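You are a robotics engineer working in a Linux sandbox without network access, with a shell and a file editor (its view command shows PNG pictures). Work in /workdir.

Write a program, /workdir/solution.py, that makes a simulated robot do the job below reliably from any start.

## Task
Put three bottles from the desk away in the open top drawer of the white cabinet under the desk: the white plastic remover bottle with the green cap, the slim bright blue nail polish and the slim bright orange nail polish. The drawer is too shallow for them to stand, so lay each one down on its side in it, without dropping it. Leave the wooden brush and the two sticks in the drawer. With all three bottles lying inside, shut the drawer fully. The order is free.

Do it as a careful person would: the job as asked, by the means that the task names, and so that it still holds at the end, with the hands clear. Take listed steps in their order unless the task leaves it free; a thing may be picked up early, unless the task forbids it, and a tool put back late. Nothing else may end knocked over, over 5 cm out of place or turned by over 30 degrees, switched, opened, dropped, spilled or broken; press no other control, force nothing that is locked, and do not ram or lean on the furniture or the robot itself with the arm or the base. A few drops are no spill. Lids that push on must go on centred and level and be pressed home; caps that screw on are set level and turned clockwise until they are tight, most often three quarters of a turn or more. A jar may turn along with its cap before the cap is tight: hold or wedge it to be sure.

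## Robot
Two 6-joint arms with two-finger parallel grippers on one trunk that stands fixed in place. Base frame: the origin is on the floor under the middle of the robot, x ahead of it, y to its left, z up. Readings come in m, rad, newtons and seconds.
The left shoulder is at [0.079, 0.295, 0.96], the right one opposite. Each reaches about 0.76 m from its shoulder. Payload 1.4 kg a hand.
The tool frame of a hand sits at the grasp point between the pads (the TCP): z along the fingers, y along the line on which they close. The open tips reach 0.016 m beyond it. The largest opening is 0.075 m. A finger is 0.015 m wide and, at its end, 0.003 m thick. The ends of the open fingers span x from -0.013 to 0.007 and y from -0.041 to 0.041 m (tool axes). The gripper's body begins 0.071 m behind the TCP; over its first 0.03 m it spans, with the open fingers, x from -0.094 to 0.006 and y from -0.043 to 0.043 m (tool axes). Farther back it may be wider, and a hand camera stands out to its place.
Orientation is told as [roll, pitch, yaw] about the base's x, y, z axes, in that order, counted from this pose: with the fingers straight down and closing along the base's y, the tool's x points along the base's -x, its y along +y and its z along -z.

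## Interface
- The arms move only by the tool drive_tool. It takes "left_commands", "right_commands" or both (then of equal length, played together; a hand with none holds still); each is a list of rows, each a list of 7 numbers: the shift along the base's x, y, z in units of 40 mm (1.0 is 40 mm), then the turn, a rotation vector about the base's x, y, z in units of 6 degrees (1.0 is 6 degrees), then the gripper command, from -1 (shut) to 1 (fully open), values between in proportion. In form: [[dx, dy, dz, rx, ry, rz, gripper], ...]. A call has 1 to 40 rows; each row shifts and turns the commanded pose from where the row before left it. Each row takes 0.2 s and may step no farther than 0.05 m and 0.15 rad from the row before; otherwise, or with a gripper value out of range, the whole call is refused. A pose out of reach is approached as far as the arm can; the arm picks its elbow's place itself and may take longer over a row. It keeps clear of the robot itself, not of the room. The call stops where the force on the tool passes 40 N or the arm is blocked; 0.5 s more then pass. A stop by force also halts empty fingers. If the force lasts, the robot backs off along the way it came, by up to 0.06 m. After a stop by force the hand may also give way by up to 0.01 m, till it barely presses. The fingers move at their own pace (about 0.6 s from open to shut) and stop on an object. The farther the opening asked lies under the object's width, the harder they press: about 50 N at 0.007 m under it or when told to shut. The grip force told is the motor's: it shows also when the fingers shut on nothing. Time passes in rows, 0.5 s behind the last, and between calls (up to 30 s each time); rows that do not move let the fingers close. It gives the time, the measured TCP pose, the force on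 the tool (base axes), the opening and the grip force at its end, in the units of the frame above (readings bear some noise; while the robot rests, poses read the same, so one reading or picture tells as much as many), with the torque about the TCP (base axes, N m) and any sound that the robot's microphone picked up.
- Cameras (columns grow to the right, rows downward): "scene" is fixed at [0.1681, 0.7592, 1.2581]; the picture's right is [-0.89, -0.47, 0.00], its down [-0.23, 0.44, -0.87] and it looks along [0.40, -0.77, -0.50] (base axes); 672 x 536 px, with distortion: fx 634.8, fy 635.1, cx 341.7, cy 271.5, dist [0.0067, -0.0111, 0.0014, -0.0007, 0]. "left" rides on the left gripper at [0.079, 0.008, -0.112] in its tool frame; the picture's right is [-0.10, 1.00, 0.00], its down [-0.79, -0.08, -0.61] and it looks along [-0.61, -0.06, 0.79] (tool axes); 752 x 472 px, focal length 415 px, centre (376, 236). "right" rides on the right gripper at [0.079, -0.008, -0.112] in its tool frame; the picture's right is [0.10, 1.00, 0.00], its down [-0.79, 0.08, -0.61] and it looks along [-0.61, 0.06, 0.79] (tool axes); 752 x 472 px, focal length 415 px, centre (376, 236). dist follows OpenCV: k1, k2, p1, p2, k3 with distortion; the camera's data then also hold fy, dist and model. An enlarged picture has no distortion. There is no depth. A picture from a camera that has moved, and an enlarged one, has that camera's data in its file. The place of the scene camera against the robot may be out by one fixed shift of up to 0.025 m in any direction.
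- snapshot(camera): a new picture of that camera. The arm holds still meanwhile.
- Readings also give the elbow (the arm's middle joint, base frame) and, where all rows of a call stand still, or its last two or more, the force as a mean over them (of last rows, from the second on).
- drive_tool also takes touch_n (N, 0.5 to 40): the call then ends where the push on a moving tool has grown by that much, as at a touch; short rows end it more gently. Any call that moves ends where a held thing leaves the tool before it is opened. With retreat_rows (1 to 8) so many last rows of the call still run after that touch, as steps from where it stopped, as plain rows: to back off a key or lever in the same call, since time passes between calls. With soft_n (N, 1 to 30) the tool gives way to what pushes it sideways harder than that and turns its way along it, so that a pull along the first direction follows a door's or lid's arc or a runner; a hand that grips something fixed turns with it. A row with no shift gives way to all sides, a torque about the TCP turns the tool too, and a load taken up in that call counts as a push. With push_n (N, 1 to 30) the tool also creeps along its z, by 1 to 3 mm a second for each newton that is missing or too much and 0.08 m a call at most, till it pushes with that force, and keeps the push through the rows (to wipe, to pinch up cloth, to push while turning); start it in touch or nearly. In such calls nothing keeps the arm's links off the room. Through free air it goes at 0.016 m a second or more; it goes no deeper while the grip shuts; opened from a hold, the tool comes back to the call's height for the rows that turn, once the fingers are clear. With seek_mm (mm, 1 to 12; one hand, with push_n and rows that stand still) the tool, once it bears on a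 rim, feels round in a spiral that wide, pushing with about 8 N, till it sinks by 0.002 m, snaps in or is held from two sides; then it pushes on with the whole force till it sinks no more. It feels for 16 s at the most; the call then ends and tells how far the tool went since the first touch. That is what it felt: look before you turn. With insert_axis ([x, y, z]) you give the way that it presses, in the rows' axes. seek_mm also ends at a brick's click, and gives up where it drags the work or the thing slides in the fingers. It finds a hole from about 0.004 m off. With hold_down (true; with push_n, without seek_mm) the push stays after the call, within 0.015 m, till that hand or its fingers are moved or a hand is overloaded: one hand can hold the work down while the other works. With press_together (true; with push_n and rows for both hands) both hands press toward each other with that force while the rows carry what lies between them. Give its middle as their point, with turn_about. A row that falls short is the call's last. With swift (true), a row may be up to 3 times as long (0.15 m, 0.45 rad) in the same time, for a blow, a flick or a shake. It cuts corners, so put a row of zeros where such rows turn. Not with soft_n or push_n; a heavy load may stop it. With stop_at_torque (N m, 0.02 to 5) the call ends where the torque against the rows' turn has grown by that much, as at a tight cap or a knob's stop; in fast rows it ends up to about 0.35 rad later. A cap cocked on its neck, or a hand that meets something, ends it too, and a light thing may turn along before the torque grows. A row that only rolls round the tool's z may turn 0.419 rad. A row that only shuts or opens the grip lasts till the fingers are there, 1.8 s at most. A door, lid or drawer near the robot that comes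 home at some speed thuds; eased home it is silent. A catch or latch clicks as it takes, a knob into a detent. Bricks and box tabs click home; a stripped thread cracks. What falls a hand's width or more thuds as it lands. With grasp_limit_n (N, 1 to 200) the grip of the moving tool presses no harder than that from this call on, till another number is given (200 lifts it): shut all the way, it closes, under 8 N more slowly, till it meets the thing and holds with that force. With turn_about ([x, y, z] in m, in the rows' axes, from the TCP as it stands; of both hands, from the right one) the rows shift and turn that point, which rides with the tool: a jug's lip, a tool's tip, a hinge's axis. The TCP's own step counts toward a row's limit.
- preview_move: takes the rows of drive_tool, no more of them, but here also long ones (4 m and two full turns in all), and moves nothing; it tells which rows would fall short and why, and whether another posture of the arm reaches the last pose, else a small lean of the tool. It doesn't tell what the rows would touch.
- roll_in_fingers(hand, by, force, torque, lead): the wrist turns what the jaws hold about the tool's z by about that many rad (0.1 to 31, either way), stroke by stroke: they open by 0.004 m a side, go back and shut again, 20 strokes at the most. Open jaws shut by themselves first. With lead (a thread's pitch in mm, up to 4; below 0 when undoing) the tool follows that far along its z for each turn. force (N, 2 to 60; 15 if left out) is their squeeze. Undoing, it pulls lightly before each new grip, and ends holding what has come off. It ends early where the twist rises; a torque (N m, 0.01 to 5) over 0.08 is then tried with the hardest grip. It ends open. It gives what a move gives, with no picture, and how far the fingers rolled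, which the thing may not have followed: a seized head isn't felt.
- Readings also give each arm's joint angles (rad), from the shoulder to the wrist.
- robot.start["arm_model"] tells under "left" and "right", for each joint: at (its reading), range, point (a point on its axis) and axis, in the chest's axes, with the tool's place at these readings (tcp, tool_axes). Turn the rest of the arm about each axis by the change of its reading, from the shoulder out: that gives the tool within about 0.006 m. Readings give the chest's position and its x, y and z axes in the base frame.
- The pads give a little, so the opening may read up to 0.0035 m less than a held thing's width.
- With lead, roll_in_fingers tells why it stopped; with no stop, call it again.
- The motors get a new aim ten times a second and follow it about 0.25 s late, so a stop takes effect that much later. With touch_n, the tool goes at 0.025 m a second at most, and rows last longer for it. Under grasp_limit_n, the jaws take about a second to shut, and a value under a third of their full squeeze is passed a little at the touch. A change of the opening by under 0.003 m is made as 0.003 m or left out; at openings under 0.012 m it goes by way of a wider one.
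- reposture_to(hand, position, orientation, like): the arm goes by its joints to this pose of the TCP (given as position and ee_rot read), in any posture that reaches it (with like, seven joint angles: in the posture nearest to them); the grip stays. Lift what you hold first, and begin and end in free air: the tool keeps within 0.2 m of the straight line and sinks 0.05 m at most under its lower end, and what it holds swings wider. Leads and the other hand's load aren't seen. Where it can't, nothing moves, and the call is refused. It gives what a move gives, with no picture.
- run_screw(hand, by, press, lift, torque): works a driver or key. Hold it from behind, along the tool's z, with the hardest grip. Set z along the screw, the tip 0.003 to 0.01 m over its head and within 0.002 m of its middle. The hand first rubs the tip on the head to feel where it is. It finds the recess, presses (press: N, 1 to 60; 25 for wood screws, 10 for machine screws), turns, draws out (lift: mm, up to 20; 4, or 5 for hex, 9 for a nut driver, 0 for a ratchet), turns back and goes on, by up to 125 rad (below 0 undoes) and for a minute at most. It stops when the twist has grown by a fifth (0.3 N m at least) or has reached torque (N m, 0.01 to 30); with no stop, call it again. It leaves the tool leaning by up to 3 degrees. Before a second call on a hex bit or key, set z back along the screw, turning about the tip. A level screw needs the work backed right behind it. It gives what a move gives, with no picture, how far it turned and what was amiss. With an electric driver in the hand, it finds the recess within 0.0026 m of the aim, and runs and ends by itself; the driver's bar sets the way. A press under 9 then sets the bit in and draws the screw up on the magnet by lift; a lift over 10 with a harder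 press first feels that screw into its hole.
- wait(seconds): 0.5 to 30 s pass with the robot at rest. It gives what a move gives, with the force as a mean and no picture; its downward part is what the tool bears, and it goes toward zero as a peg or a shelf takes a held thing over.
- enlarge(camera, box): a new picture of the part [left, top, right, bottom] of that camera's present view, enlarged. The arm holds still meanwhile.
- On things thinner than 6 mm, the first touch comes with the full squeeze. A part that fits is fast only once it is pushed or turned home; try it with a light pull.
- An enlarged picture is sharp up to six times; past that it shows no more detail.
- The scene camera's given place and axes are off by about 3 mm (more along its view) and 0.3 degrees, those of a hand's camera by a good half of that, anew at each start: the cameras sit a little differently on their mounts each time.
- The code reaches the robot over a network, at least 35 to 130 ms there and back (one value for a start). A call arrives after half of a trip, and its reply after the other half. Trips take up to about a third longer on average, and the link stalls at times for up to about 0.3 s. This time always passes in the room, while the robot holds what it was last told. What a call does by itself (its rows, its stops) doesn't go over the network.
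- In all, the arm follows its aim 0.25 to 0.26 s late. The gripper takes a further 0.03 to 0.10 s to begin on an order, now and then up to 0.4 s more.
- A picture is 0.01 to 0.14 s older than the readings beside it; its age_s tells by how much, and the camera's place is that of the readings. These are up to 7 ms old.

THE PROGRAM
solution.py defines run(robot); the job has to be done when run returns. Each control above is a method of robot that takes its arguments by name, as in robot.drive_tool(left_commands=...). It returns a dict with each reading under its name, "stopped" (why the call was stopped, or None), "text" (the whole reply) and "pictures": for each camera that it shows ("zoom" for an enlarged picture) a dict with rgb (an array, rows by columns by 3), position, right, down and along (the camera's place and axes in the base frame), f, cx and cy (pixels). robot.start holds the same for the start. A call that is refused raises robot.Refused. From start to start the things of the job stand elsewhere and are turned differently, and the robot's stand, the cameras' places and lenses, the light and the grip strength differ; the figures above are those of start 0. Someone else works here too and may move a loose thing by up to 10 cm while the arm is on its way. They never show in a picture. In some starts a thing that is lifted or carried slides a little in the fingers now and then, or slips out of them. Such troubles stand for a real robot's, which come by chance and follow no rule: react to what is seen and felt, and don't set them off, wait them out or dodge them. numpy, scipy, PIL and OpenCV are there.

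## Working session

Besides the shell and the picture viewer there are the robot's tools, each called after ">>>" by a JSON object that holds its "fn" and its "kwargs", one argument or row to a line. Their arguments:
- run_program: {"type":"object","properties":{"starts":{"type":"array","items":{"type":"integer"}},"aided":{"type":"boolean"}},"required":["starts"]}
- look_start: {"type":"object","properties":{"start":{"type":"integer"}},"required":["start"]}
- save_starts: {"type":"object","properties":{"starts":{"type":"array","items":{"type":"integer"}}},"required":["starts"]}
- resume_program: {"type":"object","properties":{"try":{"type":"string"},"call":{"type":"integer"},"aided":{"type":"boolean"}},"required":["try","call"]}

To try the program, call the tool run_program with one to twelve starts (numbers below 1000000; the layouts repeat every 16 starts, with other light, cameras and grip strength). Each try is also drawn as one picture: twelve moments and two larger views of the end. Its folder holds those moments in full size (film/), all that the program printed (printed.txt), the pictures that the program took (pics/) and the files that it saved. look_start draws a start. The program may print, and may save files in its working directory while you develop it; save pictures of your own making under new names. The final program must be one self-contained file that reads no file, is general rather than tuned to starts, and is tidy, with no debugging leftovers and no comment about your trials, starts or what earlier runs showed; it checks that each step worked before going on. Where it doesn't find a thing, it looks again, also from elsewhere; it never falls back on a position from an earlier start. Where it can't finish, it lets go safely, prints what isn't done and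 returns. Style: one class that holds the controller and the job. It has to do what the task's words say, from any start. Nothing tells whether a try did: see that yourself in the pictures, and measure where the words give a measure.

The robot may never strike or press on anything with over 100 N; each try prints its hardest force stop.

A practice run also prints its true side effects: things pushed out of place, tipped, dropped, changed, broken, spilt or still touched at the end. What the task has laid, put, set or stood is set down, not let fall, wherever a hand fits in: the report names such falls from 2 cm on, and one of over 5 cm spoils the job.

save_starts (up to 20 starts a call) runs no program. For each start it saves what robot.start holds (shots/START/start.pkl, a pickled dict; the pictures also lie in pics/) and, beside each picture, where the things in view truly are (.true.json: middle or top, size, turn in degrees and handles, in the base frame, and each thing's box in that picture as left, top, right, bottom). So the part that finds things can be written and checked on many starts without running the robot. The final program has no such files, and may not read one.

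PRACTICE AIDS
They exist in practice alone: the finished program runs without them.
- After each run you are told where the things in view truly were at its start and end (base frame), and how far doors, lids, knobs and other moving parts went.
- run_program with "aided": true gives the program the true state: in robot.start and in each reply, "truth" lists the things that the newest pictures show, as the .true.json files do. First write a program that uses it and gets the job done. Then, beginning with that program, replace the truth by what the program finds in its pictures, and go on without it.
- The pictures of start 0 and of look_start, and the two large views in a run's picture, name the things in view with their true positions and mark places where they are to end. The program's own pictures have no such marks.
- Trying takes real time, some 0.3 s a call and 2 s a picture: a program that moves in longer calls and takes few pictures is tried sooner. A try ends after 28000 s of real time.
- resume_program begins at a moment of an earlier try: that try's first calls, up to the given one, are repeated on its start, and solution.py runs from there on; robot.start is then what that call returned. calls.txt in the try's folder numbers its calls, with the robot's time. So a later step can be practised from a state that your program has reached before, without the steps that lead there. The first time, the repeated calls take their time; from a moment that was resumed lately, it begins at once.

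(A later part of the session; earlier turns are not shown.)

>>> {"fn": "run_program", "kwargs": {
  "starts": [2407,320002,1600,49,51,52,53,54,56,57,61,63]
}}

```text
start 2407: the program ran to its end; ended at 367 s after 106 calls; force stops 0; side effects: none; picture: runs/023_start2407/film.png
truly, at the start (base frame, m): tangerine nail polish middle [0.63, 0.085, 0.769], turned -90.0 degrees; top pedestal drawer inside top [0.593, 0.07, 0.49], turned -90.0 degrees; cobalt nail polish middle [0.68, 0.02, 0.769], turned -90.0 degrees; polish remover bottle middle [0.689, 0.295, 0.806], turned 89.0 degrees; top pedestal drawer middle [0.533, 0.07, 0.503], slid to 0.3 (shut 0.0, open 0.455); tangerine nail polish brush cap middle [0.63, 0.085, 0.783], turned -90.0 degrees; lid middle [0.689, 0.295, 0.867], turned 89.0 degrees; cobalt nail polish brush cap middle [0.68, 0.02, 0.783], turned -90.0 degrees
truly, at the end (base frame, m): top pedestal drawer middle [0.833, 0.07, 0.503], slid to -0.0 (shut 0.0, open 0.455); top chest drawer middle [0.15, -0.742, 0.81], slid to -0.0 (shut 0.0, open 0.343)
truly, parts that move: top pedestal drawer slides from 0 (shut) to 455 (open) mm: 300 at the start, -0 to 300.1 on the way, -0 at the end; middle pedestal drawer slides from 0 (shut) to 455 (open) mm: 0 at the start, 0 to 0 on the way, 0 at the end; magnifier lens turns from 0 (shut) to 80 (open) degrees: 0 at the start, 0 to 0 on the way, 0 at the end; top chest drawer slides from 0 (shut) to 343 (open) mm: -0 at the start, -0 to -0 on the way, -0 at the end
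FAULT drop1 remover bottle
Trying again: the remover bottle slipped out of the fingers.

start 320002: the program ran to its end; ended at 429 s after 164 calls; force stops 0; side effects: cobalt/cap is still touched; picture: runs/023_start320002/film.png
truly, at the start (base frame, m): tangerine nail polish middle [0.63, -0.015, 0.769], turned -90.0 degrees; top pedestal drawer inside top [0.593, -0.03, 0.49], turned -90.0 degrees; cobalt nail polish middle [0.68, -0.08, 0.769], turned -90.0 degrees; polish remover bottle middle [0.628, 0.066, 0.806], turned -27.0 degrees; top pedestal drawer middle [0.533, -0.03, 0.503], slid to 0.3 (shut 0.0, open 0.455); lid middle [0.628, 0.066, 0.867], turned -27.0 degrees; tangerine nail polish brush cap middle [0.63, -0.015, 0.783], turned -90.0 degrees; cobalt nail polish brush cap middle [0.68, -0.08, 0.783], turned -90.0 degrees
truly, at the end (base frame, m): tangerine nail polish middle [0.411, -0.143, 0.503], turned -1.0 degrees; top pedestal drawer inside top [0.594, -0.03, 0.49], turned -90.0 degrees; cobalt nail polish middle [0.658, -0.088, 0.771], turned -75.0 degrees; polish remover bottle middle [0.577, -0.086, 0.514], turned 25.0 degrees; top pedestal drawer middle [0.533, -0.03, 0.503], slid to 0.2994 (shut 0.0, open 0.455); cobalt nail polish brush cap middle [0.661, -0.088, 0.784], turned -75.0 degrees; water jug middle [0.9, -0.2, 0.812], turned -90.0 degrees; soak bowl middle [0.92, -0.04, 0.765], turned -90.0 degrees; lid middle [0.551, -0.03, 0.514], turned 25.0 degrees; orangewood stick middle [0.494, -0.1, 0.492], turned -78.0 degrees; orangewood stick middle [0.459, -0.1, 0.492], turned -84.0 degrees; nail brush middle [0.464, 0.05, 0.507], turned -80.0 degrees; tangerine nail polish brush cap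 middle [0.412, -0.13, 0.503], turned -1.0 degrees; stand magnifier middle [1.02, -0.275, 0.815], turned -90.0 degrees; magnifier lens middle [1.02, -0.275, 0.89], turned to 0.0 degrees (shut 0.0, open 80.0); shaker switch middle [1.09, -0.117, 0.789], turned to -11.0 degrees (shut -11.0, open 11.0)
truly, parts that move: top pedestal drawer slides from 0 (shut) to 455 (open) mm: 300 at the start, 299.4 to 300 on the way, 299.4 at the end; middle pedestal drawer slides from 0 (shut) to 455 (open) mm: 0 at the start, 0 to 0 on the way, 0 at the end; magnifier lens turns from 0 (shut) to 80 (open) degrees: 0 at the start, 0 to 0 on the way, 0 at the end; shaker switch turns from -11 (shut) to 11 (open) degrees: -11 at the start, -11 to -11 on the way, -11 at the end
FAULT drop0.02 blue nail polish
Trying again: the arm was stopped: the held thing left the tool.
Trying again: something is in the way of the arm.
Trying again: something is in the way of the arm.
Trying again: something is in the way of the arm.
Trying again: something is in the way of the arm.
Trying again: something is in the way of the arm.
Giving up: something is in the way of the arm.
Could not take the hand away: something is in the way of the arm.
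Could not take the hand away: something is in the way of the arm.
Could not take the hand away: something is in the way of the arm.
Not done: the blue nail polish is not known to lie in the drawer.
Not done: the drawer is not shut.

start 1600: the program ran to its end; ended at 382 s after 115 calls; force stops 0; side effects: none; picture: runs/023_start1600/film.png
truly, at the start (base frame, m): tangerine nail polish middle [0.58, 0.135, 0.769], turned -90.0 degrees; top pedestal drawer inside top [0.543, 0.12, 0.49], turned -90.0 degrees; cobalt nail polish middle [0.63, 0.07, 0.769], turned -90.0 degrees; polish remover bottle middle [0.664, 0.224, 0.806], turned -57.0 degrees; top pedestal drawer middle [0.483, 0.12, 0.503], slid to 0.3 (shut 0.0, open 0.455); tangerine nail polish brush cap middle [0.58, 0.135, 0.783], turned -90.0 degrees; lid middle [0.664, 0.224, 0.867], turned -57.0 degrees; cobalt nail polish brush cap middle [0.63, 0.07, 0.783], turned -90.0 degrees
truly, at the end (base frame, m): top pedestal drawer middle [0.783, 0.12, 0.503], slid to -0.0 (shut 0.0, open 0.455); top chest drawer middle [0.1, -0.692, 0.81], slid to -0.0 (shut 0.0, open 0.343)
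truly, parts that move: top pedestal drawer slides from 0 (shut) to 455 (open) mm: 300 at the start, -0 to 300 on the way, -0 at the end; magnifier lens turns from 0 (shut) to 80 (open) degrees: 0 at the start, 0 to 0 on the way, 0 at the end; middle pedestal drawer slides from 0 (shut) to 455 (open) mm: 0 at the start, 0 to 0 on the way, 0 at the end; dryer switch turns from -11 (shut) to 11 (open) degrees: -11 at the start, -11 to -11 on the way, -11 at the end; dryer fan turns from 0 (shut) to 360 (open) degrees: 0 at the start, 0 to 0 on the way, 0 at the end; shaker switch turns from -11 (shut) to 11 (open) degrees: -11 at the start, -11 to -11 on the way, -11 at the end; top chest drawer slides from 0 (shut) to 343 (open) mm: -0 at the start, -0 to -0 on the way, -0 at the end
FAULT drop1 blue nail polish
Trying again: the blue nail polish slipped out of the fingers.

start 49: the program ran to its end; ended at 400 s after 126 calls; force stops 0; side effects: stick was pushed out of place; picture: runs/023_start49/film.png
truly, at the start (base frame, m): tangerine nail polish middle [0.63, 0.085, 0.769], turned -90.0 degrees; top pedestal drawer inside top [0.593, 0.07, 0.49], turned -90.0 degrees; cobalt nail polish middle [0.68, 0.02, 0.769], turned -90.0 degrees; polish remover bottle middle [0.694, 0.183, 0.806], turned 9.0 degrees; top pedestal drawer middle [0.533, 0.07, 0.503], slid to 0.3 (shut 0.0, open 0.455); tangerine nail polish brush cap middle [0.63, 0.085, 0.783], turned -90.0 degrees; lid middle [0.694, 0.183, 0.867], turned 9.0 degrees; cobalt nail polish brush cap middle [0.68, 0.02, 0.783], turned -90.0 degrees
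truly, at the end (base frame, m): top pedestal drawer middle [0.833, 0.07, 0.503], slid to 0.0 (shut 0.0, open 0.455); top chest drawer middle [0.15, -0.742, 0.81], slid to -0.0 (shut 0.0, open 0.343)
truly, parts that move: top pedestal drawer slides from 0 (shut) to 455 (open) mm: 300 at the start, -0 to 300 on the way, 0 at the end; magnifier lens turns from 0 (shut) to 80 (open) degrees: 0 at the start, 0 to 0 on the way, 0 at the end; middle pedestal drawer slides from 0 (shut) to 455 (open) mm: 0 at the start, 0 to 0 on the way, 0 at the end; top chest drawer slides from 0 (shut) to 343 (open) mm: -0 at the start, -0 to -0 on the way, -0 at the end
FAULT drop0.75 orange nail polish
Trying again: the orange nail polish slipped out of the fingers.

start 51: the program ran to its end; ended at 542 s after 163 calls; force stops 0; side effects: none; picture: runs/023_start51/film.png
truly, at the start (base frame, m): tangerine nail polish middle [0.58, 0.085, 0.769], turned -90.0 degrees; top pedestal drawer inside top [0.543, 0.07, 0.49], turned -90.0 degrees; cobalt nail polish middle [0.63, 0.02, 0.769], turned -90.0 degrees; polish remover bottle middle [0.644, 0.157, 0.806], turned 76.0 degrees; top pedestal drawer middle [0.483, 0.07, 0.503], slid to 0.3 (shut 0.0, open 0.455); tangerine nail polish brush cap middle [0.58, 0.085, 0.783], turned -90.0 degrees; lid middle [0.644, 0.157, 0.867], turned 76.0 degrees; cobalt nail polish brush cap middle [0.63, 0.02, 0.783], turned -90.0 degrees
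truly, at the end (base frame, m): top pedestal drawer middle [0.783, 0.07, 0.503], slid to -0.0 (shut 0.0, open 0.455); top chest drawer middle [0.1, -0.742, 0.81], slid to -0.0 (shut 0.0, open 0.343)
truly, parts that move: top pedestal drawer slides from 0 (shut) to 455 (open) mm: 300 at the start, -0 to 300 on the way, -0 at the end; middle pedestal drawer slides from 0 (shut) to 455 (open) mm: 0 at the start, 0 to 0 on the way, 0 at the end; magnifier lens turns from 0 (shut) to 80 (open) degrees: 0 at the start, 0 to 0 on the way, 0 at the end; dryer switch turns from -11 (shut) to 11 (open) degrees: -11 at the start, -11 to -11 on the way, -11 at the end; top chest drawer slides from 0 (shut) to 343 (open) mm: -0 at the start, -0 to -0 on the way, -0 at the end
FAULT drop0.25 blue nail polish
Trying again: the blue nail polish slipped out of the fingers.
Trying again: the blue nail polish is no longer where it was.

start 52: the program ran to its end; ended at 364 s after 116 calls; force stops 0; side effects: stick was pushed out of place; picture: runs/023_start52/film.png
truly, at the start (base frame, m): tangerine nail polish middle [0.68, 0.035, 0.769], turned -90.0 degrees; top pedestal drawer inside top [0.643, 0.02, 0.49], turned -90.0 degrees; cobalt nail polish middle [0.73, -0.03, 0.769], turned -90.0 degrees; polish remover bottle middle [0.79, 0.092, 0.806], turned 143.0 degrees; top pedestal drawer middle [0.583, 0.02, 0.503], slid to 0.3 (shut 0.0, open 0.455); tangerine nail polish brush cap middle [0.68, 0.035, 0.783], turned -90.0 degrees
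truly, at the end (base frame, m): top pedestal drawer middle [0.883, 0.02, 0.503], slid to -0.0 (shut 0.0, open 0.455)
truly, parts that move: top pedestal drawer slides from 0 (shut) to 455 (open) mm: 300 at the start, -0 to 300 on the way, -0 at the end; magnifier lens turns from 0 (shut) to 80 (open) degrees: 0 at the start, 0 to 0 on the way, 0 at the end; shaker switch turns from -11 (shut) to 11 (open) degrees: -11 at the start, -11 to -11 on the way, -11 at the end; dryer switch turns from -11 (shut) to 11 (open) degrees: -11 at the start, -11 to -11 on the way, -11 at the end; middle pedestal drawer slides from 0 (shut) to 455 (open) mm: 0 at the start, 0 to 0 on the way, 0 at the end
FAULT drop0.25 blue nail polish
Trying again: the blue nail polish slipped out of the fingers.

start 53: the program ran to its end; ended at 452 s after 147 calls; force stops 0; side effects: none; picture: runs/023_start53/film.png
truly, at the start (base frame, m): tangerine nail polish middle [0.506, -0.315, 0.769], turned -135.0 degrees; top pedestal drawer inside top [0.469, -0.299, 0.49], turned -135.0 degrees; cobalt nail polish middle [0.495, -0.396, 0.769], turned -135.0 degrees; polish remover bottle middle [0.585, -0.276, 0.806], turned 124.0 degrees; top pedestal drawer middle [0.426, -0.256, 0.503], slid to 0.3 (shut 0.0, open 0.455); tangerine nail polish brush cap middle [0.506, -0.315, 0.783], turned -135.0 degrees; cobalt nail polish brush cap middle [0.495, -0.396, 0.783], turned -135.0 degrees; lid middle [0.585, -0.276, 0.867], turned 124.0 degrees
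truly, at the end (base frame, m): tangerine nail polish middle [0.479, -0.473, 0.503], turned -65.0 degrees; cobalt nail polish middle [0.721, -0.462, 0.503], turned -42.0 degrees; top pedestal drawer middle [0.638, -0.468, 0.503], slid to -0.0 (shut 0.0, open 0.455)
truly, parts that move: top pedestal drawer slides from 0 (shut) to 455 (open) mm: 300 at the start, 0 to 300.2 on the way, -0 at the end; middle pedestal drawer slides from 0 (shut) to 455 (open) mm: 0 at the start, 0 to 0 on the way, 0 at the end; magnifier lens turns from 0 (shut) to 80 (open) degrees: 0 at the start, 0 to 0 on the way, 0 at the end; shaker switch turns from -11 (shut) to 11 (open) degrees: -11 at the start, -11 to -11 on the way, -11 at the end
FAULT drop0.25 orange nail polish
Trying again: the orange nail polish slipped out of the fingers.

start 54: the program ran to its end; ended at 332 s after 139 calls; force stops 0; side effects: cobalt/cap is still touched; picture: runs/023_start54/film.png
truly, at the start (base frame, m): tangerine nail polish middle [0.63, -0.015, 0.769], turned -90.0 degrees; top pedestal drawer inside top [0.593, -0.03, 0.49], turned -90.0 degrees; cobalt nail polish middle [0.68, -0.08, 0.769], turned -90.0 degrees; polish remover bottle middle [0.773, -0.019, 0.806], turned -86.0 degrees; top pedestal drawer middle [0.533, -0.03, 0.503], slid to 0.3 (shut 0.0, open 0.455); tangerine nail polish brush cap middle [0.63, -0.015, 0.783], turned -90.0 degrees; cobalt nail polish brush cap middle [0.68, -0.08, 0.783], turned -90.0 degrees
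truly, at the end (base frame, m): tangerine nail polish middle [0.413, -0.132, 0.503], turned -2.0 degrees; top pedestal drawer inside top [0.593, -0.03, 0.49], turned -90.0 degrees; cobalt nail polish middle [0.666, -0.085, 0.77], turned -92.0 degrees; polish remover bottle middle [0.773, -0.019, 0.806], turned -86.0 degrees; top pedestal drawer middle [0.533, -0.03, 0.503], slid to 0.2998 (shut 0.0, open 0.455); cobalt nail polish brush cap middle [0.665, -0.085, 0.783], turned -92.0 degrees; lid middle [0.773, -0.019, 0.867], turned -86.0 degrees; water jug middle [0.9, -0.2, 0.812], turned -90.0 degrees; soak bowl middle [0.92, -0.04, 0.765], turned -90.0 degrees; orangewood stick middle [0.493, -0.1, 0.492], turned -78.0 degrees; orangewood stick middle [0.458, -0.1, 0.492], turned -84.0 degrees; nail brush middle [0.463, 0.05, 0.507], turned -80.0 degrees; tangerine nail polish brush cap middle [0.414, -0.118, 0.503], turned -2.0 degrees; stand magnifier middle [1.02, -0.275, 0.815], turned -90.0 degrees; magnifier lens middle [1.02, -0.275, 0.89], turned to 0.0 degrees (shut 0.0, open 80.0); shaker switch middle [1.09, -0.117, 0.789], turned to -11.0 degrees (shut -11.0, open 11.0)
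truly, parts that move: top pedestal drawer slides from 0 (shut) to 455 (open) mm: 300 at the start, 299.8 to 300 on the way, 299.8 at the end; magnifier lens turns from 0 (shut) to 80 (open) degrees: 0 at the start, 0 to 0 on the way, 0 at the end; shaker switch turns from -11 (shut) to 11 (open) degrees: -11 at the start, -11 to -11 on the way, -11 at the end
FAULT drop0.02 blue nail polish
Trying again: the arm was stopped: the held thing left the tool.
Trying again: something is in the way of the arm.
Trying again: something is in the way of the arm.
Trying again: something is in the way of the arm.
Trying again: something is in the way of the arm.
Trying again: something is in the way of the arm.
Giving up: something is in the way of the arm.
Could not take the hand away: something is in the way of the arm.
Could not take the hand away: something is in the way of the arm.
Could not take the hand away: something is in the way of the arm.
Not done: the blue nail polish is not known to lie in the drawer.
Not done: the remover bottle is not known to lie in the drawer.
Not done: the drawer is not shut.

start 56: the program ran to its end; ended at 382 s after 123 calls; force stops 0; side effects: pedestal drawer3 is still touched; picture: runs/023_start56/film.png
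truly, at the start (base frame, m): tangerine nail polish middle [0.58, 0.035, 0.769], turned -90.0 degrees; top pedestal drawer inside top [0.543, 0.02, 0.49], turned -90.0 degrees; cobalt nail polish middle [0.63, -0.03, 0.769], turned -90.0 degrees; polish remover bottle middle [0.716, 0.129, 0.806], turned -134.0 degrees; top pedestal drawer middle [0.483, 0.02, 0.503], slid to 0.3 (shut 0.0, open 0.455); tangerine nail polish brush cap middle [0.58, 0.035, 0.783], turned -90.0 degrees; cobalt nail polish brush cap middle [0.63, -0.03, 0.783], turned -90.0 degrees; lid middle [0.716, 0.129, 0.867], turned -134.0 degrees
truly, at the end (base frame, m): tangerine nail polish middle [0.361, -0.091, 0.503], turned -3.0 degrees; top pedestal drawer inside top [0.545, 0.02, 0.49], turned -90.0 degrees; cobalt nail polish middle [0.51, -0.089, 0.503], turned 12.0 degrees; polish remover bottle middle [0.525, 0.032, 0.514], turned 148.0 degrees; top pedestal drawer middle [0.484, 0.02, 0.503], slid to 0.2982 (shut 0.0, open 0.455); nail brush middle [0.415, 0.1, 0.507], turned -80.0 degrees; tangerine nail polish brush cap middle [0.362, -0.077, 0.503], turned -3.0 degrees; orangewood stick middle [0.41, -0.05, 0.492], turned -84.0 degrees; orangewood stick middle [0.445, -0.05, 0.492], turned -78.0 degrees; lid middle [0.492, -0.02, 0.514], turned 148.0 degrees; cobalt nail polish brush cap middle [0.507, -0.076, 0.503], turned 12.0 degrees
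truly, parts that move: top pedestal drawer slides from 0 (shut) to 455 (open) mm: 300 at the start, 298.2 to 300 on the way, 298.2 at the end; magnifier lens turns from 0 (shut) to 80 (open) degrees: 0 at the start, 0 to 0 on the way, 0 at the end; shaker switch turns from -11 (shut) to 11 (open) degrees: -11 at the start, -11 to -11 on the way, -11 at the end; middle pedestal drawer slides from 0 (shut) to 455 (open) mm: 0 at the start, 0 to 0 on the way, 0 at the end; dryer switch turns from -11 (shut) to 11 (open) degrees: -11 at the start, -11 to -11 on the way, -11 at the end; dryer fan turns from 0 (shut) to 360 (open) degrees: 0 at the start, 0 to 0 on the way, 0 at the end
FAULT moved orange nail polish [-21. -26.   0.]
FAULT moved remover bottle [-82.8  37.1   0. ]
Trying again: something is in the way of the arm.
Giving up: something is in the way of the arm.
Could not take the hand away: something is in the way of the arm.
Could not take the hand away: something is in the way of the arm.
Could not take the hand away: something is in the way of the arm.
Not done: the drawer is not shut.

start 57: the program ran to its end; ended at 403 s after 137 calls; force stops 0; side effects: none; picture: runs/023_start57/film.png
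truly, at the start (base frame, m): tangerine nail polish middle [0.63, 0.085, 0.769], turned -90.0 degrees; top pedestal drawer inside top [0.593, 0.07, 0.49], turned -90.0 degrees; cobalt nail polish middle [0.68, 0.02, 0.769], turned -90.0 degrees; polish remover bottle middle [0.801, 0.108, 0.806], turned -106.0 degrees; top pedestal drawer middle [0.533, 0.07, 0.503], slid to 0.3 (shut 0.0, open 0.455); tangerine nail polish brush cap middle [0.63, 0.085, 0.783], turned -90.0 degrees; cobalt nail polish brush cap middle [0.68, 0.02, 0.783], turned -90.0 degrees
truly, at the end (base frame, m): top pedestal drawer middle [0.833, 0.07, 0.503], slid to -0.0 (shut 0.0, open 0.455); top chest drawer middle [0.15, -0.742, 0.81], slid to -0.0 (shut 0.0, open 0.343)
truly, parts that move: top pedestal drawer slides from 0 (shut) to 455 (open) mm: 300 at the start, 0 to 300 on the way, -0 at the end; magnifier lens turns from 0 (shut) to 80 (open) degrees: 0 at the start, 0 to 0 on the way, 0 at the end; shaker switch turns from -11 (shut) to 11 (open) degrees: -11 at the start, -11 to -11 on the way, -11 at the end; middle pedestal drawer slides from 0 (shut) to 455 (open) mm: 0 at the start, 0 to 0 on the way, 0 at the end; dryer switch turns from -11 (shut) to 11 (open) degrees: -11 at the start, -11 to -11 on the way, -11 at the end; dryer fan turns from 0 (shut) to 360 (open) degrees: 0 at the start, 0 to 0 on the way, 0 at the end; shaker cup slides from -8 (shut) to 8 (open) mm: 0 at the start, 0 to 0 on the way, 0 at the end; top chest drawer slides from 0 (shut) to 343 (open) mm: -0 at the start, -0 to -0 on the way, -0 at the end
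FAULT drop1 orange nail polish
Trying again: the orange nail polish slipped out of the fingers.

start 61: the program ran to its end; ended at 440 s after 144 calls; force stops 0; side effects: none; picture: runs/023_start61/film.png
truly, at the start (base frame, m): tangerine nail polish middle [0.68, 0.085, 0.769], turned -90.0 degrees; top pedestal drawer inside top [0.643, 0.07, 0.49], turned -90.0 degrees; cobalt nail polish middle [0.73, 0.02, 0.769], turned -90.0 degrees; polish remover bottle middle [0.757, 0.298, 0.806], turned 133.0 degrees; top pedestal drawer middle [0.583, 0.07, 0.503], slid to 0.3 (shut 0.0, open 0.455)
truly, at the end (base frame, m): top pedestal drawer middle [0.883, 0.07, 0.503], slid to -0.0 (shut 0.0, open 0.455); top chest drawer middle [0.2, -0.742, 0.81], slid to -0.0 (shut 0.0, open 0.343)
truly, parts that move: top pedestal drawer slides from 0 (shut) to 455 (open) mm: 300 at the start, -0 to 300.1 on the way, -0 at the end; top chest drawer slides from 0 (shut) to 343 (open) mm: -0 at the start, -0 to -0 on the way, -0 at the end; magnifier lens turns from 0 (shut) to 80 (open) degrees: 0 at the start, 0 to 0 on the way, 0 at the end; shaker switch turns from -11 (shut) to 11 (open) degrees: -11 at the start, -11 to -11 on the way, -11 at the end; dryer switch turns from -11 (shut) to 11 (open) degrees: -11 at the start, -11 to -11 on the way, -11 at the end; middle pedestal drawer slides from 0 (shut) to 455 (open) mm: 0 at the start, 0 to 0 on the way, 0 at the end
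FAULT moved orange nail polish [20.8 -3.7  0. ]
FAULT moved remover bottle [-31.5  62.1   0. ]
Trying again: the remover bottle is no longer where it was.

start 63: the program ran to its end; ended at 429 s after 130 calls; force stops 0; side effects: none; picture: runs/023_start63/film.png
truly, at the start (base frame, m): tangerine nail polish middle [0.68, 0.035, 0.769], turned -90.0 degrees; top pedestal drawer inside top [0.643, 0.02, 0.49], turned -90.0 degrees; cobalt nail polish middle [0.73, -0.03, 0.769], turned -90.0 degrees; polish remover bottle middle [0.741, 0.124, 0.806], turned -160.0 degrees; top pedestal drawer middle [0.583, 0.02, 0.503], slid to 0.3 (shut 0.0, open 0.455)
truly, at the end (base frame, m): top pedestal drawer middle [0.883, 0.02, 0.503], slid to -0.0 (shut 0.0, open 0.455)
truly, parts that move: top pedestal drawer slides from 0 (shut) to 455 (open) mm: 300 at the start, -0 to 300 on the way, -0 at the end; magnifier lens turns from 0 (shut) to 80 (open) degrees: 0 at the start, 0 to 0 on the way, 0 at the end; middle pedestal drawer slides from 0 (shut) to 455 (open) mm: 0 at the start, 0 to 0 on the way, 0 at the end
FAULT moved orange nail polish [-13.6  80.    0. ]
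FAULT moved remover bottle [-43.9 -45.7   0. ]
Trying again: the remover bottle cannot be taken as planned.
```

```bash
cd /workdir; grep -n "PUSH\|PRINT" runs/023_start56/log.txt | head; awk '/^PUSH_DRAWER/{f=1} f' runs/023_start56/log.txt | cut -c1-230 | head -40
```

```text
240:PUSH_DRAWER real 1054s
241:PUSH left (1.0s) cost 1.60
242:PUSH right (1.0s) cost 2.00
250:PRINT Trying again: something is in the way of the arm.
258:PRINT Giving up: something is in the way of the arm.
266:PRINT Could not take the hand away: something is in the way of the arm.
274:PRINT Could not take the hand away: something is in the way of the arm.
281:PRINT Could not take the hand away: something is in the way of the arm.
282:PRINT Not done: the drawer is not shut.
PUSH_DRAWER real 1054s
PUSH left (1.0s) cost 1.60
PUSH right (1.0s) cost 2.00
   #99 t355 l n2 d [0. 0. 0.] at [-235.8   32.5  850.7] F [0.2, -1.0, -0.7] op 0.0 g41.4 {'grasp_limit_n': 20} 
  route left (0.7s) to [-332.    48.   565.8] q [-60.  68. 115.  -9.  -5.  33.] clear [135. 131. 115.  86.  63.  49.  39.  23.  21.]
   #100 t360 l n18 d [ -98.8   20.1 -285.2] at [-333.    49.5  564.8] F [1.8, 0.1, 0.4] op 0.0 g41.7  
  LOOK left pic24 (1.9s) merit 6 hits 81 share 0.46 prior 4.3 out 299.6 tool moved [9.3 2.5 5.2]
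   #102 t362 l n4 d [-11.6   1.6  -4.4] at [-325.4   50.8  569.5] F [-0.3, 1.9, 3.0] op 0.0 g41.9  {'left hand out of reach, approached as far as the arm can': "row 2 (row 2: the arm would meet the robot's body; short by 0.004 m a
   #103 t363 l n4 d [-10.1   2.9  -7.1] at [-326.2   51.5  568.3] F [0.7, 1.4, 1.2] op 0.0 g41.6  {'left hand out of reach, approached as far as the arm can': "row 1 (row 1: the arm would meet the robot's body; short by 0.005 m an
   #104 t364 l n2 d [ 2.6  1.  -1.2] at [-325.5   53.   567.8] F [-1.7, 1.5, 2.0] op 0.0 g41.1  
PRINT Trying again: something is in the way of the arm.
BACK_OFF real 1076s
   #105 t365 l n2 d [0. 0. 0.] at [-324.4   51.6  567.2] F [-0.7, 1.0, 3.2] op 20.0 g0.0  
  slide to [-331.7   50.2  636.7]
   #106 t366 l n10 d [-8.9  0.9 73.8] at [-327.2   55.8  587.7] F [-0.3, -1.0, -3.0] op 20.0 g0.1  {'left hand out of reach, approached as far as the arm can': "row 4 (row 4: the arm would meet the robot's body; short by 0.006 m a
   #107 t367 l n6 d [-6.7 -5.  50.7] at [-327.2   55.8  587.7] F [0.9, -0.5, -3.6] op 20.0 g0.0  {'left hand out of reach, approached as far as the arm can': "row 1 (row 1: the arm would meet the robot's body; short by 0.007 m and
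   #108 t368 l n6 d [-6.7 -5.  50.7] at [-327.2   55.8  587.7] F [1.6, -0.6, -3.0] op 20.0 g0.0  {'left hand out of reach, approached as far as the arm can': "row 1 (row 1: the arm would meet the robot's body; short by 0.007 m and
   #109 t369 l n2 d [0. 0. 0.] at [-327.2   55.8  587.7] F [2.0, -0.9, -3.8] op 20.0 g0.0  
PRINT Giving up: something is in the way of the arm.
BACK_OFF real 1080s
   #110 t370 l n2 d [0. 0. 0.] at [-327.8   57.3  587.9] F [0.9, -0.2, -2.4] op 40.0 g0.0  
  slide to [-334.7   55.1  657.3]
   #111 t371 l n10 d [-8.4 -0.5 70.7] at [-327.8   57.3  587.9] F [1.5, -0.6, -2.3] op 40.0 g0.0  {'left hand out of reach, approached as far as the arm can': "row 1 (row 1: the arm would meet the robot's body; short by 0.006 m an
   #112 t372 l n7 d [-8.3 -0.4 70.5] at [-327.8   57.3  588. ] F [0.2, -0.2, -3.4] op 40.0 g0.1  {'left hand out of reach, approached as far as the arm can': "row 1 (row 1: the arm would meet the robot's body; short by 0.008 m and
   #113 t373 l n7 d [-8.3 -0.4 70.4] at [-327.8   57.3  588. ] F [0.6, -1.4, -2.6] op 40.0 g0.0  {'left hand out of reach, approached as far as the arm can': "row 1 (row 1: the arm would meet the robot's body; short by 0.008 m and
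   #114 t374 l n2 d [ 0.  -0.  -0.1] at [-327.8   57.3  588. ] F [1.0, -0.7, -2.6] op 40.0 g0.0  
PRINT Could not take the hand away: something is in the way of the arm.
BACK_OFF real 1084s
   #115 t375 l n2 d [0. 0. 0.] at [-332.    58.   587.9] F [0.4, 0.2, -1.9] op 59.9 g0.0  
  slide to [-338.4   55.7  657.4]
   #116 t376 l n10 d [-7.8 -0.7 70.7] at [-332.    58.   587.9] F [-0.2, -0.4, -2.8] op 59.9 g0.2  {'left hand out of reach, approached as far as the arm can': "row 1 (row 1: the arm would meet the robot's body; short by 0.006 m a
   #117 t377 l n7 d [-7.8 -0.5 70.6] at [-332.    58.   587.9] F [-0.3, 0.1, -2.4] op 60.0 g0.1  {'left hand out of reach, approached as far as the arm can': "row 1 (row 1: the arm would meet the robot's body; short by 0.008 m and
   #118 t378 l n7 d [-7.8 -0.5 70.6] at [-331.9   58.1  588. ] F [0.0, -0.6, -1.9] op 60.0 g0.0  {'left hand out of reach, approached as far as the arm can': "row 1 (row 1: the arm would meet the robot's body; short by 0.007 m and
   #119 t378 l n2 d [-0.1 -0.1 -0.1] at [-331.9   58.1  588. ] F [0.3, -0.1, -2.5] op 60.0 g0.0  
PRINT Could not take the hand away: something is in the way of the arm.
BACK_OFF real 1095s
  slide to [-338.3   55.8  657.5]
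   #120 t379 l n10 d [-7.8 -0.5 70.6] at [-331.9   58.1  588. ] F [0.9, -0.8, -2.8] op 60.0 g0.3  {'left hand out of reach, approached as far as the arm can': "row 1 (row 1: the arm would meet the robot's body; short by 0.006 m an
   #121 t380 l n7 d [-7.8 -0.5 70.6] at [-331.9   58.1  588. ] F [0.6, -0.9, -2.5] op 60.0 g0.0  {'left hand out of reach, approached as far as the arm can': "row 1 (row 1: the arm would meet the robot's body; short by 0.008 m and
   #122 t381 l n7 d [-7.8 -0.5 70.6] at [-331.9   58.1  588.1] F [1.0, -1.2, -2.4] op 60.0 g0.1  {'left hand out of reach, approached as far as the arm can': "row 1 (row 1: the arm would meet the robot's body; short by 0.008 m and
```

```bash
cd /workdir; grep -n -B8 -A28 "FAULT dropped" runs/023_start54/log.txt | cut -c1-230
```

```text
129-  slide to [ 45.1 -54.1 795.6]
130-   #52 t190 r n6 d [-9.6  1.5 39.4] at [ 42.7 -55.1 789.3] F [3.2, 1.3, -3.9] op 24.8 g14.7  
131-   #53 t192 r n4 d [ 7.3 -0.1 12.9] at [ 45.2 -54.6 795.5] F [3.1, 1.0, -3.5] op 24.8 g16.2  
132-LAY_DOWN real 736s
133-  route right (0.7s) to [-215.     3.9  606.7] q [ 27.  78.  72.  32. -15.  86.] clear [ 33.  45.  78.  63. 111. 103.  79.  30.  24.]
134-   #54 t193 r n1 d [-5.2  1.8  0.4] at [ 40.5 -52.7 800.3] F [-0.3, -0.1, -1.6] op 24.8 g15.5  
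135-   #55 t195 r n3 d [0. 0. 0.] at [ 41.3 -53.1 802.1] F [2.8, 2.3, -3.3] op 33.9 g0.2  
136-   #56 t196 r n1 d [0 0 0] at [ 41.4 -52.7 803.1] F [3.4, 1.0, -0.6] op 18.6 g14.6  
137:FAULT dropped blue nail polish at [ 56.2 -52.8 739.1]
138-PRINT Trying again: the arm was stopped: the held thing left the tool.
139-BACK_OFF real 749s
140-  route right (0.9s) to [ 54.4 -52.6 807.2] q [ 22.  62.  80. -32.  10.   2.] clear [37. 37. 36. 34. 33. 31. 30. 30. 30.]
141-   #58 t201 r n4 d [13.2 -3.2 -2.9] at [ 55.2 -53.3 814. ] F [-8.8, -3.6, 2.4] op 18.6 g15.0  
142-   #59 t202 r n4 d [-2.4  4.8 -6.8] at [ 53.7 -51.  808.5] F [-5.0, -1.7, 1.4] op 18.6 g14.5  
143-SET_DOWN real 757s
144-  slide to [ 26.5 -57.  777.4]
145-   #60 t205 r n8 d [-30.1  -6.9 -32.5] at [ 41.5 -54.3 801.6] F [7.7, 2.4, -1.3] op 18.6 g14.7  
146-   #61 t206 r n5 d [-19.   -3.6 -25.2] at [ 36.  -54.2 800.1] F [2.7, 0.4, 3.6] op 18.6 g14.9  
147-   #62 t208 r n5 d [-12.4  -4.9 -20.6] at [ 35.3 -54.  799. ] F [2.2, 0.5, 3.2] op 18.6 g14.3  
148-   #63 t210 r n5 d [31.4  8.5 45.8] at [ 36.7 -54.8 801. ] F [-2.9, -2.2, 3.4] op 18.6 g15.0  
149-PRINT Trying again: something is in the way of the arm.
150-BACK_OFF real 773s
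151-  route right (1.2s) to [ 54.4 -52.6 807.2] q [ 22.  62.  80. -32.  10.   2.] clear [36. 36. 35. 34. 33. 33. 31. 30. 30.]
152-   #64 t212 r n5 d [20.6  0.6  7.7] at [ 51.8 -52.5 801.6] F [-5.4, -2.4, 4.4] op 18.6 g15.0  
153-   #65 t213 r n4 d [ 8.8  1.1 23.3] at [ 52.7 -53.3 802.9] F [-1.4, -0.8, 0.4] op 18.6 g15.2  
154-   #66 t215 r n4 d [-2.8  2.7 -0.8] at [ 51.7 -51.7 802.8] F [5.5, 2.0, -2.2] op 18.6 g14.7  
155-   #67 t216 r n4 d [ 5.6 -2.4  7.4] at [ 52.8 -54.  803.6] F [-1.5, 0.1, -1.1] op 18.6 g15.1  
156-   #68 t217 r n4 d [1.1 3.1 3.5] at [ 53.6 -53.3 804.8] F [-2.0, -0.7, -0.5] op 18.6 g15.0  
157-SET_DOWN real 789s
158-  slide to [ 26.5 -57.  777.4]
159-   #69 t219 r n7 d [-33.3  -4.9 -38.3] at [ 40.2 -54.2 801.6] F [6.0, 1.4, -0.8] op 18.6 g15.0  
160-   #70 t221 r n5 d [-20.5  -4.5 -32.7] at [ 37.4 -53.9 800.1] F [4.1, 0.3, 1.8] op 18.6 g14.4  
161-   #71 t222 r n5 d [-14.2  -4.9 -20.2] at [ 35.7 -53.7 798.8] F [4.3, 0.7, 4.2] op 18.6 g14.9  
162-   #72 t224 r n5 d [34.7  9.4 53. ] at [ 36.6 -54.7 801. ] F [-3.3, -1.5, 3.9] op 18.6 g14.1  
163-PRINT Trying again: something is in the way of the arm.
164-BACK_OFF real 804s
165-  route right (1.4s) to [ 54.4 -52.6 807.2] q [ 22.  62.  80. -32.  10.   2.] clear [36. 36. 34. 33. 31. 30. 30. 30. 30.]
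```

View /workdir/runs/023_start56/film.png

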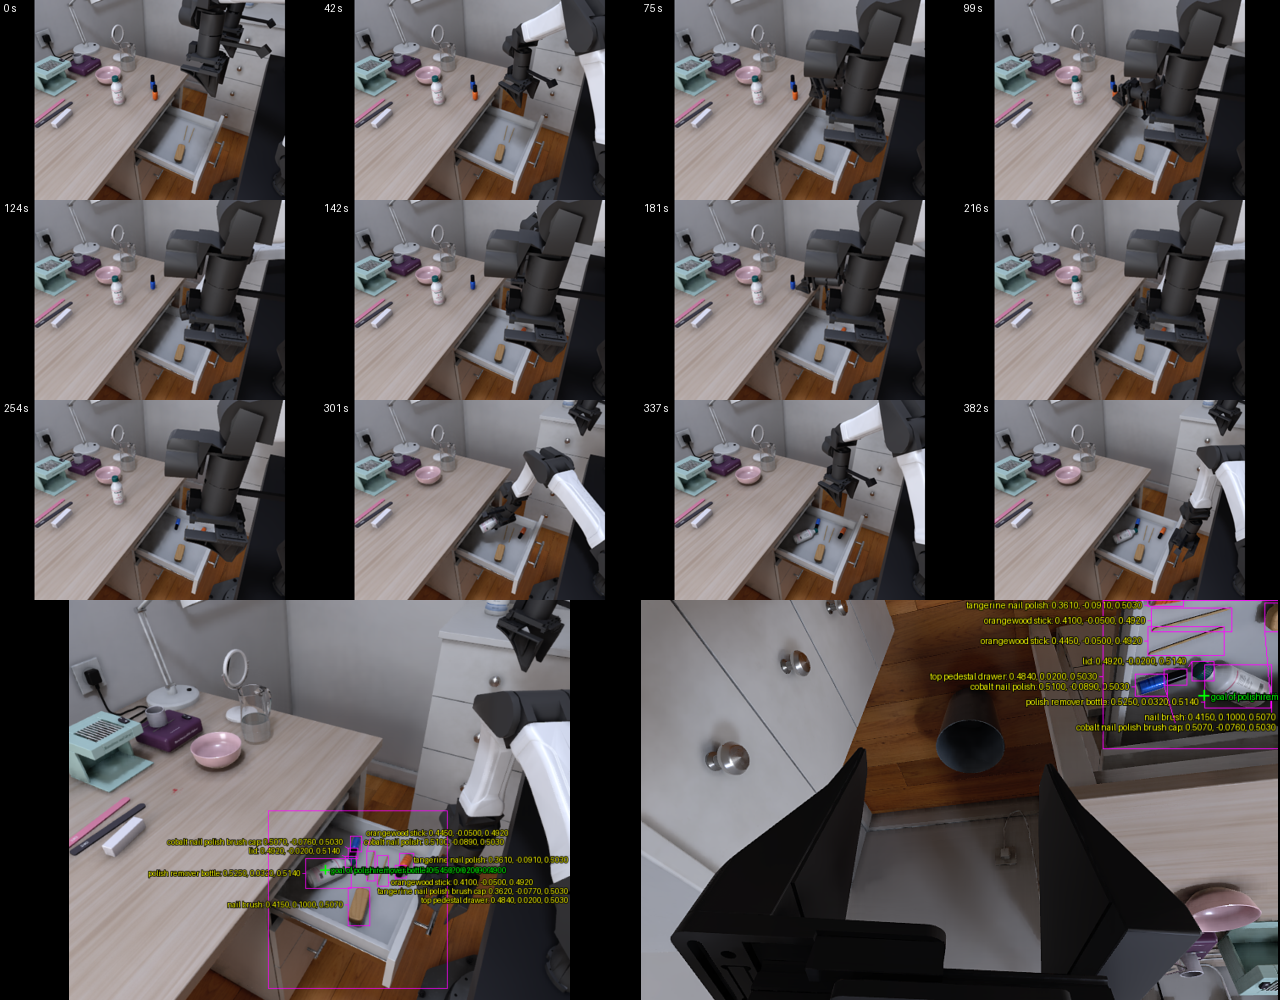

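```bash
cd /workdir; grep -m3 "meet the robot" runs/023_start56/log.txt | cut -c90-700; echo; grep -c "meet the robot" runs/0*/log.txt | grep -v ":0"; echo; grep -h "out of reach" runs/01[3-7]*/log.txt runs/023*/log.txt | grep -v "meet the robot" | cut -c1-420 | head -10; tail -2 runs/023_start56/log.txt; sed -n 98,104p runs/023_start56/calls.txt | cut -c1-200
```

```text
.0 g41.9  {'left hand out of reach, approached as far as the arm can': "row 2 (row 2: the arm would meet the robot's body; short by 0.004 m and 0.0 rad)"}
0 g41.6  {'left hand out of reach, approached as far as the arm can': "row 1 (row 1: the arm would meet the robot's body; short by 0.005 m and 0.0 rad)"}
0.0 g0.1  {'left hand out of reach, approached as far as the arm can': "row 4 (row 4: the arm would meet the robot's body; short by 0.006 m and 0.0 rad)"}

runs/008_start1/log.txt:37
runs/017_start64008/log.txt:3
runs/023_start56/log.txt:14

PRINT Not done: the drawer is not shut.
END real 1104 state [585.1  21.2   4.4 299.6]
98 336.9 s snapshot
99 354.6 s drive_tool
100 359.5 s drive_tool
101 359.6 s snapshot
102 361.8 s drive_tool
103 362.6 s drive_tool
104 363.6 s drive_tool
```

```bash
cd /workdir; for r in runs/01[347]* runs/023*; do echo -n "$(basename $r) "; awk '/^PUSH_DRAWER/{f=1} f' $r/log.txt | grep -A3 "^PUSH right" | grep route | head -1 | cut -c1-170; awk '/^PUSH_DRAWER/{f=1} f' $r/log.txt | grep -m1 "LOOK.*" | cut -c1-120; done 2>/dev/null | paste - - | cut -c1-290 | head -50; ls tools
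```

```text
013_start13   route left (0.6s) to [-337.3  171.9  563.9] q [-23.  79. 135. -61.  -6.  66.] clear [135. 119.  94.  70.  61.  51.  44.  30.  27.]	  LOOK left pic23 (2.6s) merit 25 hits 223 share 0.70 prior 1.1 out 299.5 tool moved [1.6 4.1 1.9]
013_start15   route left (0.6s) to [-462.3  339.9  995.5] q [ 19. -18. 115.  77.  -0.  -1.] clear [134. 132. 133. 143. 159. 140. 126. 123. 123.]	  LOOK right pic23 (3.0s) merit 36 hits 248 share 0.67 prior 0.3 out 299.3 tool moved [ 1.6 -1.2  0. ]
013_start20   route left (0.6s) to [-338.1  155.1  563.4] q [-39.  77. 132. -60. -14.  47.] clear [184. 175. 158. 134.  94.  69.  45.  25.  21.]	  LOOK left pic23 (2.8s) merit 26 hits 226 share 0.73 prior 0.9 out 299.5 tool moved [3.2 3.2 2.1]
013_start22   route right (0.6s) to [-332.4 -131.9  565.2] q [ 42.  71. 131. -38.   8. -48.] clear [164. 144.  99.  70.  53.  53.  37.  27.  26.]	  LOOK right pic27 (2.3s) merit 18 hits 139 share 0.74 prior 0.3 out 297.5 tool moved [-1.1 -1.2  1.9]
013_start8   route left (0.6s) to [-331.6   56.   565.8] q [-59.  67. 118. -13.  -5.  33.] clear [132. 118.  89.  72.  62.  49.  37.  23.  21.]	  LOOK left pic23 (3.0s) merit 0 hits 47 share 0.34 prior 0.4 out 299.1 tool moved [0. 0. 0.]
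013_start9   route left (0.6s) to [-334.3   83.4  565.4] q [-44.  71. 130. -36.  -7.  50.] clear [157. 151. 128.  98.  87.  69.  46.  29.  26.]	  LOOK left pic23 (2.4s) merit 14 hits 107 share 0.75 prior 0.4 out 300.0 tool moved [2.4 1.3 1.7]
014_start32   route left (0.6s) to [-313.6    0.9  565.6] q [-50.  70. 127. -26.  -6.  39.] clear [133. 125. 100.  71.  66.  61.  42.  24.  20.]	  LOOK left pic27 (2.1s) merit 14 hits 110 share 0.72 prior 0.2 out 280.1 tool moved [0.5 0.3 1.1]
014_start33   route left (0.9s) to [-334.6   51.5  565.3] q [-52.  69. 125. -29. -12.  41.] clear [154. 149. 129.  91.  63.  54.  44.  25.  22.]	  LOOK left pic23 (2.2s) merit 12 hits 101 share 0.71 prior 1.2 out 299.9 tool moved [3.7 2.9 3.6]
014_start34   route right (0.5s) to [-334.8 -136.   565. ] q [ 39.  72. 133. -41.   6. -46.] clear [176. 165. 142. 120. 101.  84.  62.  34.  27.]	  LOOK right pic21 (2.5s) merit 19 hits 156 share 0.75 prior 1.0 out 299.6 tool moved [-1.8 -4.8  3.9]
014_start35   route left (0.6s) to [-331.    28.5  565.9] q [-54.  69. 120. -14.  -3.  36.] clear [125. 111.  86.  75.  58.  42.  32.  23.  21.]	  LOOK left pic23 (2.0s) merit 13 hits 98 share 0.73 prior 0.3 out 299.5 tool moved [ 0.2  1.  -2.3]
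014_start36   route left (0.5s) to [-340.6  156.9  560.3] q [-46.  78. 123. -44. -45. -13.] clear [188. 184. 145. 131. 110.  58.  41.  26.  25.]	  LOOK left pic23 (2.5s) merit 15 hits 127 share 0.68 prior 0.5 out 299.4 tool moved [ 2.  -0.2  2.5]
014_start37   route right (0.6s) to [-338.9   -1.8  563.1] q [63. 81. 92. 20. 31. 21.] clear [101.  90.  74.  78.  75.  44.  39.  27.  23.]	  LOOK right pic26 (2.2s) merit 18 hits 173 share 0.73 prior 3.1 out 299.7 tool moved [ 7.9 -5.2  0.4]
014_start38   route right (0.6s) to [-333.7  -94.8  565.2] q [ 47.  70. 128. -34.   6. -47.] clear [165. 154. 124.  96.  81.  56.  43.  29.  26.]	  LOOK right pic26 (2.9s) merit 16 hits 129 share 0.78 prior 0.3 out 299.1 tool moved [ 0.8 -0.8  1. ]
014_start39   route left (0.5s) to [-335.4   40.2  564.9] q [-52.  70. 125. -31. -13.  35.] clear [163. 151. 126.  94.  63.  52.  39.  24.  21.]	  LOOK left pic23 (2.2s) merit 14 hits 122 share 0.71 prior 2.0 out 299.8 tool moved [4.3 3.4 3. ]
014_start42   route right (0.6s) to [-334.8 -158.6  565.1] q [ 35.  72. 134. -42.   5. -53.] clear [174. 161. 130. 109.  73.  54.  47.  32.  27.]	  LOOK right pic21 (2.1s) merit 22 hits 193 share 0.76 prior 1.4 out 299.8 tool moved [ 2.2 -3.3  5.4]
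014_start43   route left (0.7s) to [-334.3   84.5  565.2] q [-44.  71. 131. -40.  -7.  47.] clear [159. 143. 101.  65.  52.  46.  35.  23.  21.]	  LOOK left pic23 (2.4s) merit 15 hits 118 share 0.77 prior 0.4 out 299.6 tool moved [1.8 2.  0.3]
014_start44   route left (0.8s) to [-329.9   18.9  565.4] q [-37.  70. 136. -45.  -5.  54.] clear [152. 132.  86.  61.  58.  47.  37.  28.  26.]	  LOOK left pic21 (2.0s) merit 14 hits 112 share 0.74 prior 1.6 out 295.8 tool moved [6.6 0.3 0.5]
014_start46   route right (1.2s) to [-334.9 -117.1  565. ] q [ 46.  71. 130. -37.  13. -42.] clear [166. 156. 124.  84.  57.  52.  43.  26.  23.]	  LOOK right pic27 (3.0s) merit 18 hits 136 share 0.78 prior 0.3 out 299.4 tool moved [ 1.1 -0.6  2.4]
017_start123462   route right (1.3s) to [-335.2  -84.7  565. ] q [ 52.  71. 123. -29.  13. -38.] clear [164. 152. 127. 106.  69.  57.  42.  26.  22.]	  LOOK right pic21 (3.0s) merit 14 hits 115 share 0.77 prior 0.4 out 299.6 tool moved [-0.6 -2.5  3.1]
017_start1600   route left (1.4s) to [-392.3   52.1  565.9] q [ -3.  75. 145. -32.   3. -91.] clear [107.  94.  67.  66.  57.  40.  34.  20.  16.]	  LOOK left pic21 (3.4s) merit 10 hits 85 share 0.47 prior 2.2 out 364.4 tool moved [ 7.9 -2.5 -0.7]
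017_start2407 017_start250011   route left (1.6s) to [-333.9   86.   565.1] q [-42.  71. 133. -44.  -5.  51.] clear [164. 146. 105.  73.  57.  51.  33.  22.  20.]	  LOOK left pic23 (4.2s) merit 15 hits 121 share 0.77 prior 0.5 out 299.2 tool moved [1.  2.3 2. ]
017_start3018   route right (0.9s) to [-332.3 -132.1  564.7] q [ 41.  73. 133. -44.   9. -50.] clear [178. 179. 146. 118.  74.  54.  48.  27.  22.]	  LOOK right pic21 (2.3s) merit 18 hits 159 share 0.72 prior 1.7 out 296.2 tool moved [ 1.5 -3.8  6.5]
017_start320002 017_start48017   route left (0.7s) to [-334.3   44.6  565.3] q [-53.  69. 123. -27. -12.  34.] clear [153. 148. 131.  99.  72.  60.  42.  28.  23.]	  LOOK left pic23 (2.8s) merit 12 hits 103 share 0.72 prior 1.6 out 299.6 tool moved [4.5 4.2 3.2]
017_start565   route right (1.0s) to [-340.     6.4  562.9] q [63. 82. 88. 24. 32. 22.] clear [100.  97.  85.  64.  67.  56.  47.  31.  26.]	  LOOK right pic22 (3.2s) merit 23 hits 207 share 0.82 prior 3.0 out 300.6 tool moved [ 8.2 -3.4  0.4]
017_start64008   route left (1.2s) to [-331.4   99.1  565.8] q [-53.  67. 128. -23.  -3.  40.] clear [136. 122.  92.  71.  54.  45.  32.  23.  21.]	  LOOK left pic25 (2.8s) merit 9 hits 105 share 0.62 prior 3.4 out 299.3 tool moved [7.5 0.9 7.2]
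017_start777769   route left (0.7s) to [-334.2   75.4  565.2] q [-46.  70. 130. -37.  -8.  49.] clear [159. 156. 139. 103.  85.  60.  44.  27.  24.]	  LOOK left pic28 (2.4s) merit 13 hits 106 share 0.75 prior 0.6 out 299.5 tool moved [2.1 2.2 2.3]
017_start7779   route left (1.6s) to [-331.6   13.8  565.9] q [-56.  69. 116. -10.  -4.  35.] clear [124. 111.  83.  65.  58.  53.  38.  24.  21.]	  LOOK left pic23 (4.0s) merit 13 hits 100 share 0.73 prior 0.1 out 300.2 tool moved [ 0.4  1.4 -0.7]
017_start910004   route left (2.5s) to [-338.2  166.7  563.8] q [-37.  76. 133. -57. -14.  54.] clear [189. 163. 145. 110.  86.  69.  42.  27.  24.]	  LOOK left pic23 (4.6s) merit 28 hits 238 share 0.76 prior 0.6 out 300.2 tool moved [-0.2  0.6  3.9]
023_start1600   route left (1.2s) to [-331.7  -13.9  565.8] q [-53.  69. 122. -17.  -4.  35.] clear [126. 118.  96.  77.  64.  45.  33.  21.  20.]	  LOOK left pic21 (4.5s) merit 14 hits 104 share 0.74 prior 0.3 out 299.5 tool moved [ 1.7  1.5 -0.3]
023_start2407   route left (2.5s) to [-334.7   65.1  565.1] q [-46.  70. 130. -37.  -7.  44.] clear [164. 148. 111.  86.  73.  56.  39.  27.  25.]	  LOOK left pic21 (3.3s) merit 12 hits 111 share 0.74 prior 2.1 out 299.8 tool moved [7.4 2.1 2.2]
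023_start320002 023_start49   route left (0.7s) to [-332.1   41.   565.3] q [-51.  69. 126. -32.  -8.  42.] clear [155. 137.  95.  66.  60.  47.  35.  24.  22.]	  LOOK left pic23 (3.1s) merit 12 hits 103 share 0.66 prior 1.8 out 297.6 tool moved [3.4 4.5 3.3]
023_start51   route left (0.7s) to [-331.2   23.7  565.9] q [-56.  70. 116.  -9.  -6.  38.] clear [127. 111.  76.  57.  54.  46.  31.  21.  20.]	  LOOK left pic34 (1.9s) merit 13 hits 134 share 0.71 prior 0.5 out 299.7 tool moved [-1.5  1.1 -2.9]
023_start52   route left (1.5s) to [-337.3  169.1  563.8] q [-38.  75. 132. -56. -15.  52.] clear [128. 124. 106.  73.  62.  61.  42.  29.  27.]	  LOOK left pic23 (3.0s) merit 26 hits 232 share 0.74 prior 1.5 out 299.2 tool moved [3.9 3.  5.5]
023_start53   route right (0.7s) to [-340.7    7.4  562.1] q [64. 87. 79. 34. 34. 25.] clear [100.  91.  68.  53.  59.  52.  47.  27.  24.]	  LOOK right pic27 (2.0s) merit 23 hits 202 share 0.77 prior 2.9 out 300.4 tool moved [ 7.1 -4.6 -1.3]
023_start54 023_start56   route left (0.7s) to [-332.    48.   565.8] q [-60.  68. 115.  -9.  -5.  33.] clear [135. 131. 115.  86.  63.  49.  39.  23.  21.]	  LOOK left pic24 (1.9s) merit 6 hits 81 share 0.46 prior 4.3 out 299.6 tool moved [9.3 2.5 5.2]
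023_start57   route left (1.8s) to [-334.5   48.6  565.4] q [-50.  70. 121. -24. -11.  42.] clear [161. 164. 160. 133.  93.  63.  52.  32.  27.]	  LOOK left pic23 (3.2s) merit 14 hits 109 share 0.75 prior 0.5 out 300.2 tool moved [1.5 0.5 1.7]
023_start61   route left (1.3s) to [-337.7  156.6  563.7] q [-14.  82. 137. -65. -13. -94.] clear [135. 125.  97.  66.  52.  52.  47.  28.  24.]	  LOOK left pic27 (2.1s) merit 21 hits 186 share 0.80 prior 1.0 out 299.6 tool moved [-3.2 -0.5  2.2]
023_start63   route left (0.7s) to [-336.8  171.8  563.9] q [-32.  78. 131. -55.  -8.  60.] clear [135. 126. 111. 105.  68.  63.  47.  31.  27.]	  LOOK left pic27 (3.0s) merit 27 hits 239 share 0.76 prior 0.9 out 299.1 tool moved [-0.7  2.3 -1.5]
armfit.py
armfit2.py
base.py
bb.py
bb.sh
bench.py
bench.sh
bot.py
build.sh
cache.py
calib.py
campose.py
common.py
dev.py
ed.py
errfit.py
errs.py
faults.py
fbuild.sh
fit.py
fric.py
full.py
grid.py
griptruth.py
held.py
hyst.py
init.py
jumps.py
kin.py
log.sh
mont.py
moved.py
multi.py
near.py
offline.py
probe.py
prof.py
rerun.py
rough.py
routes.py
see.py
show.py
sum.sh
track.py
vis.py
```

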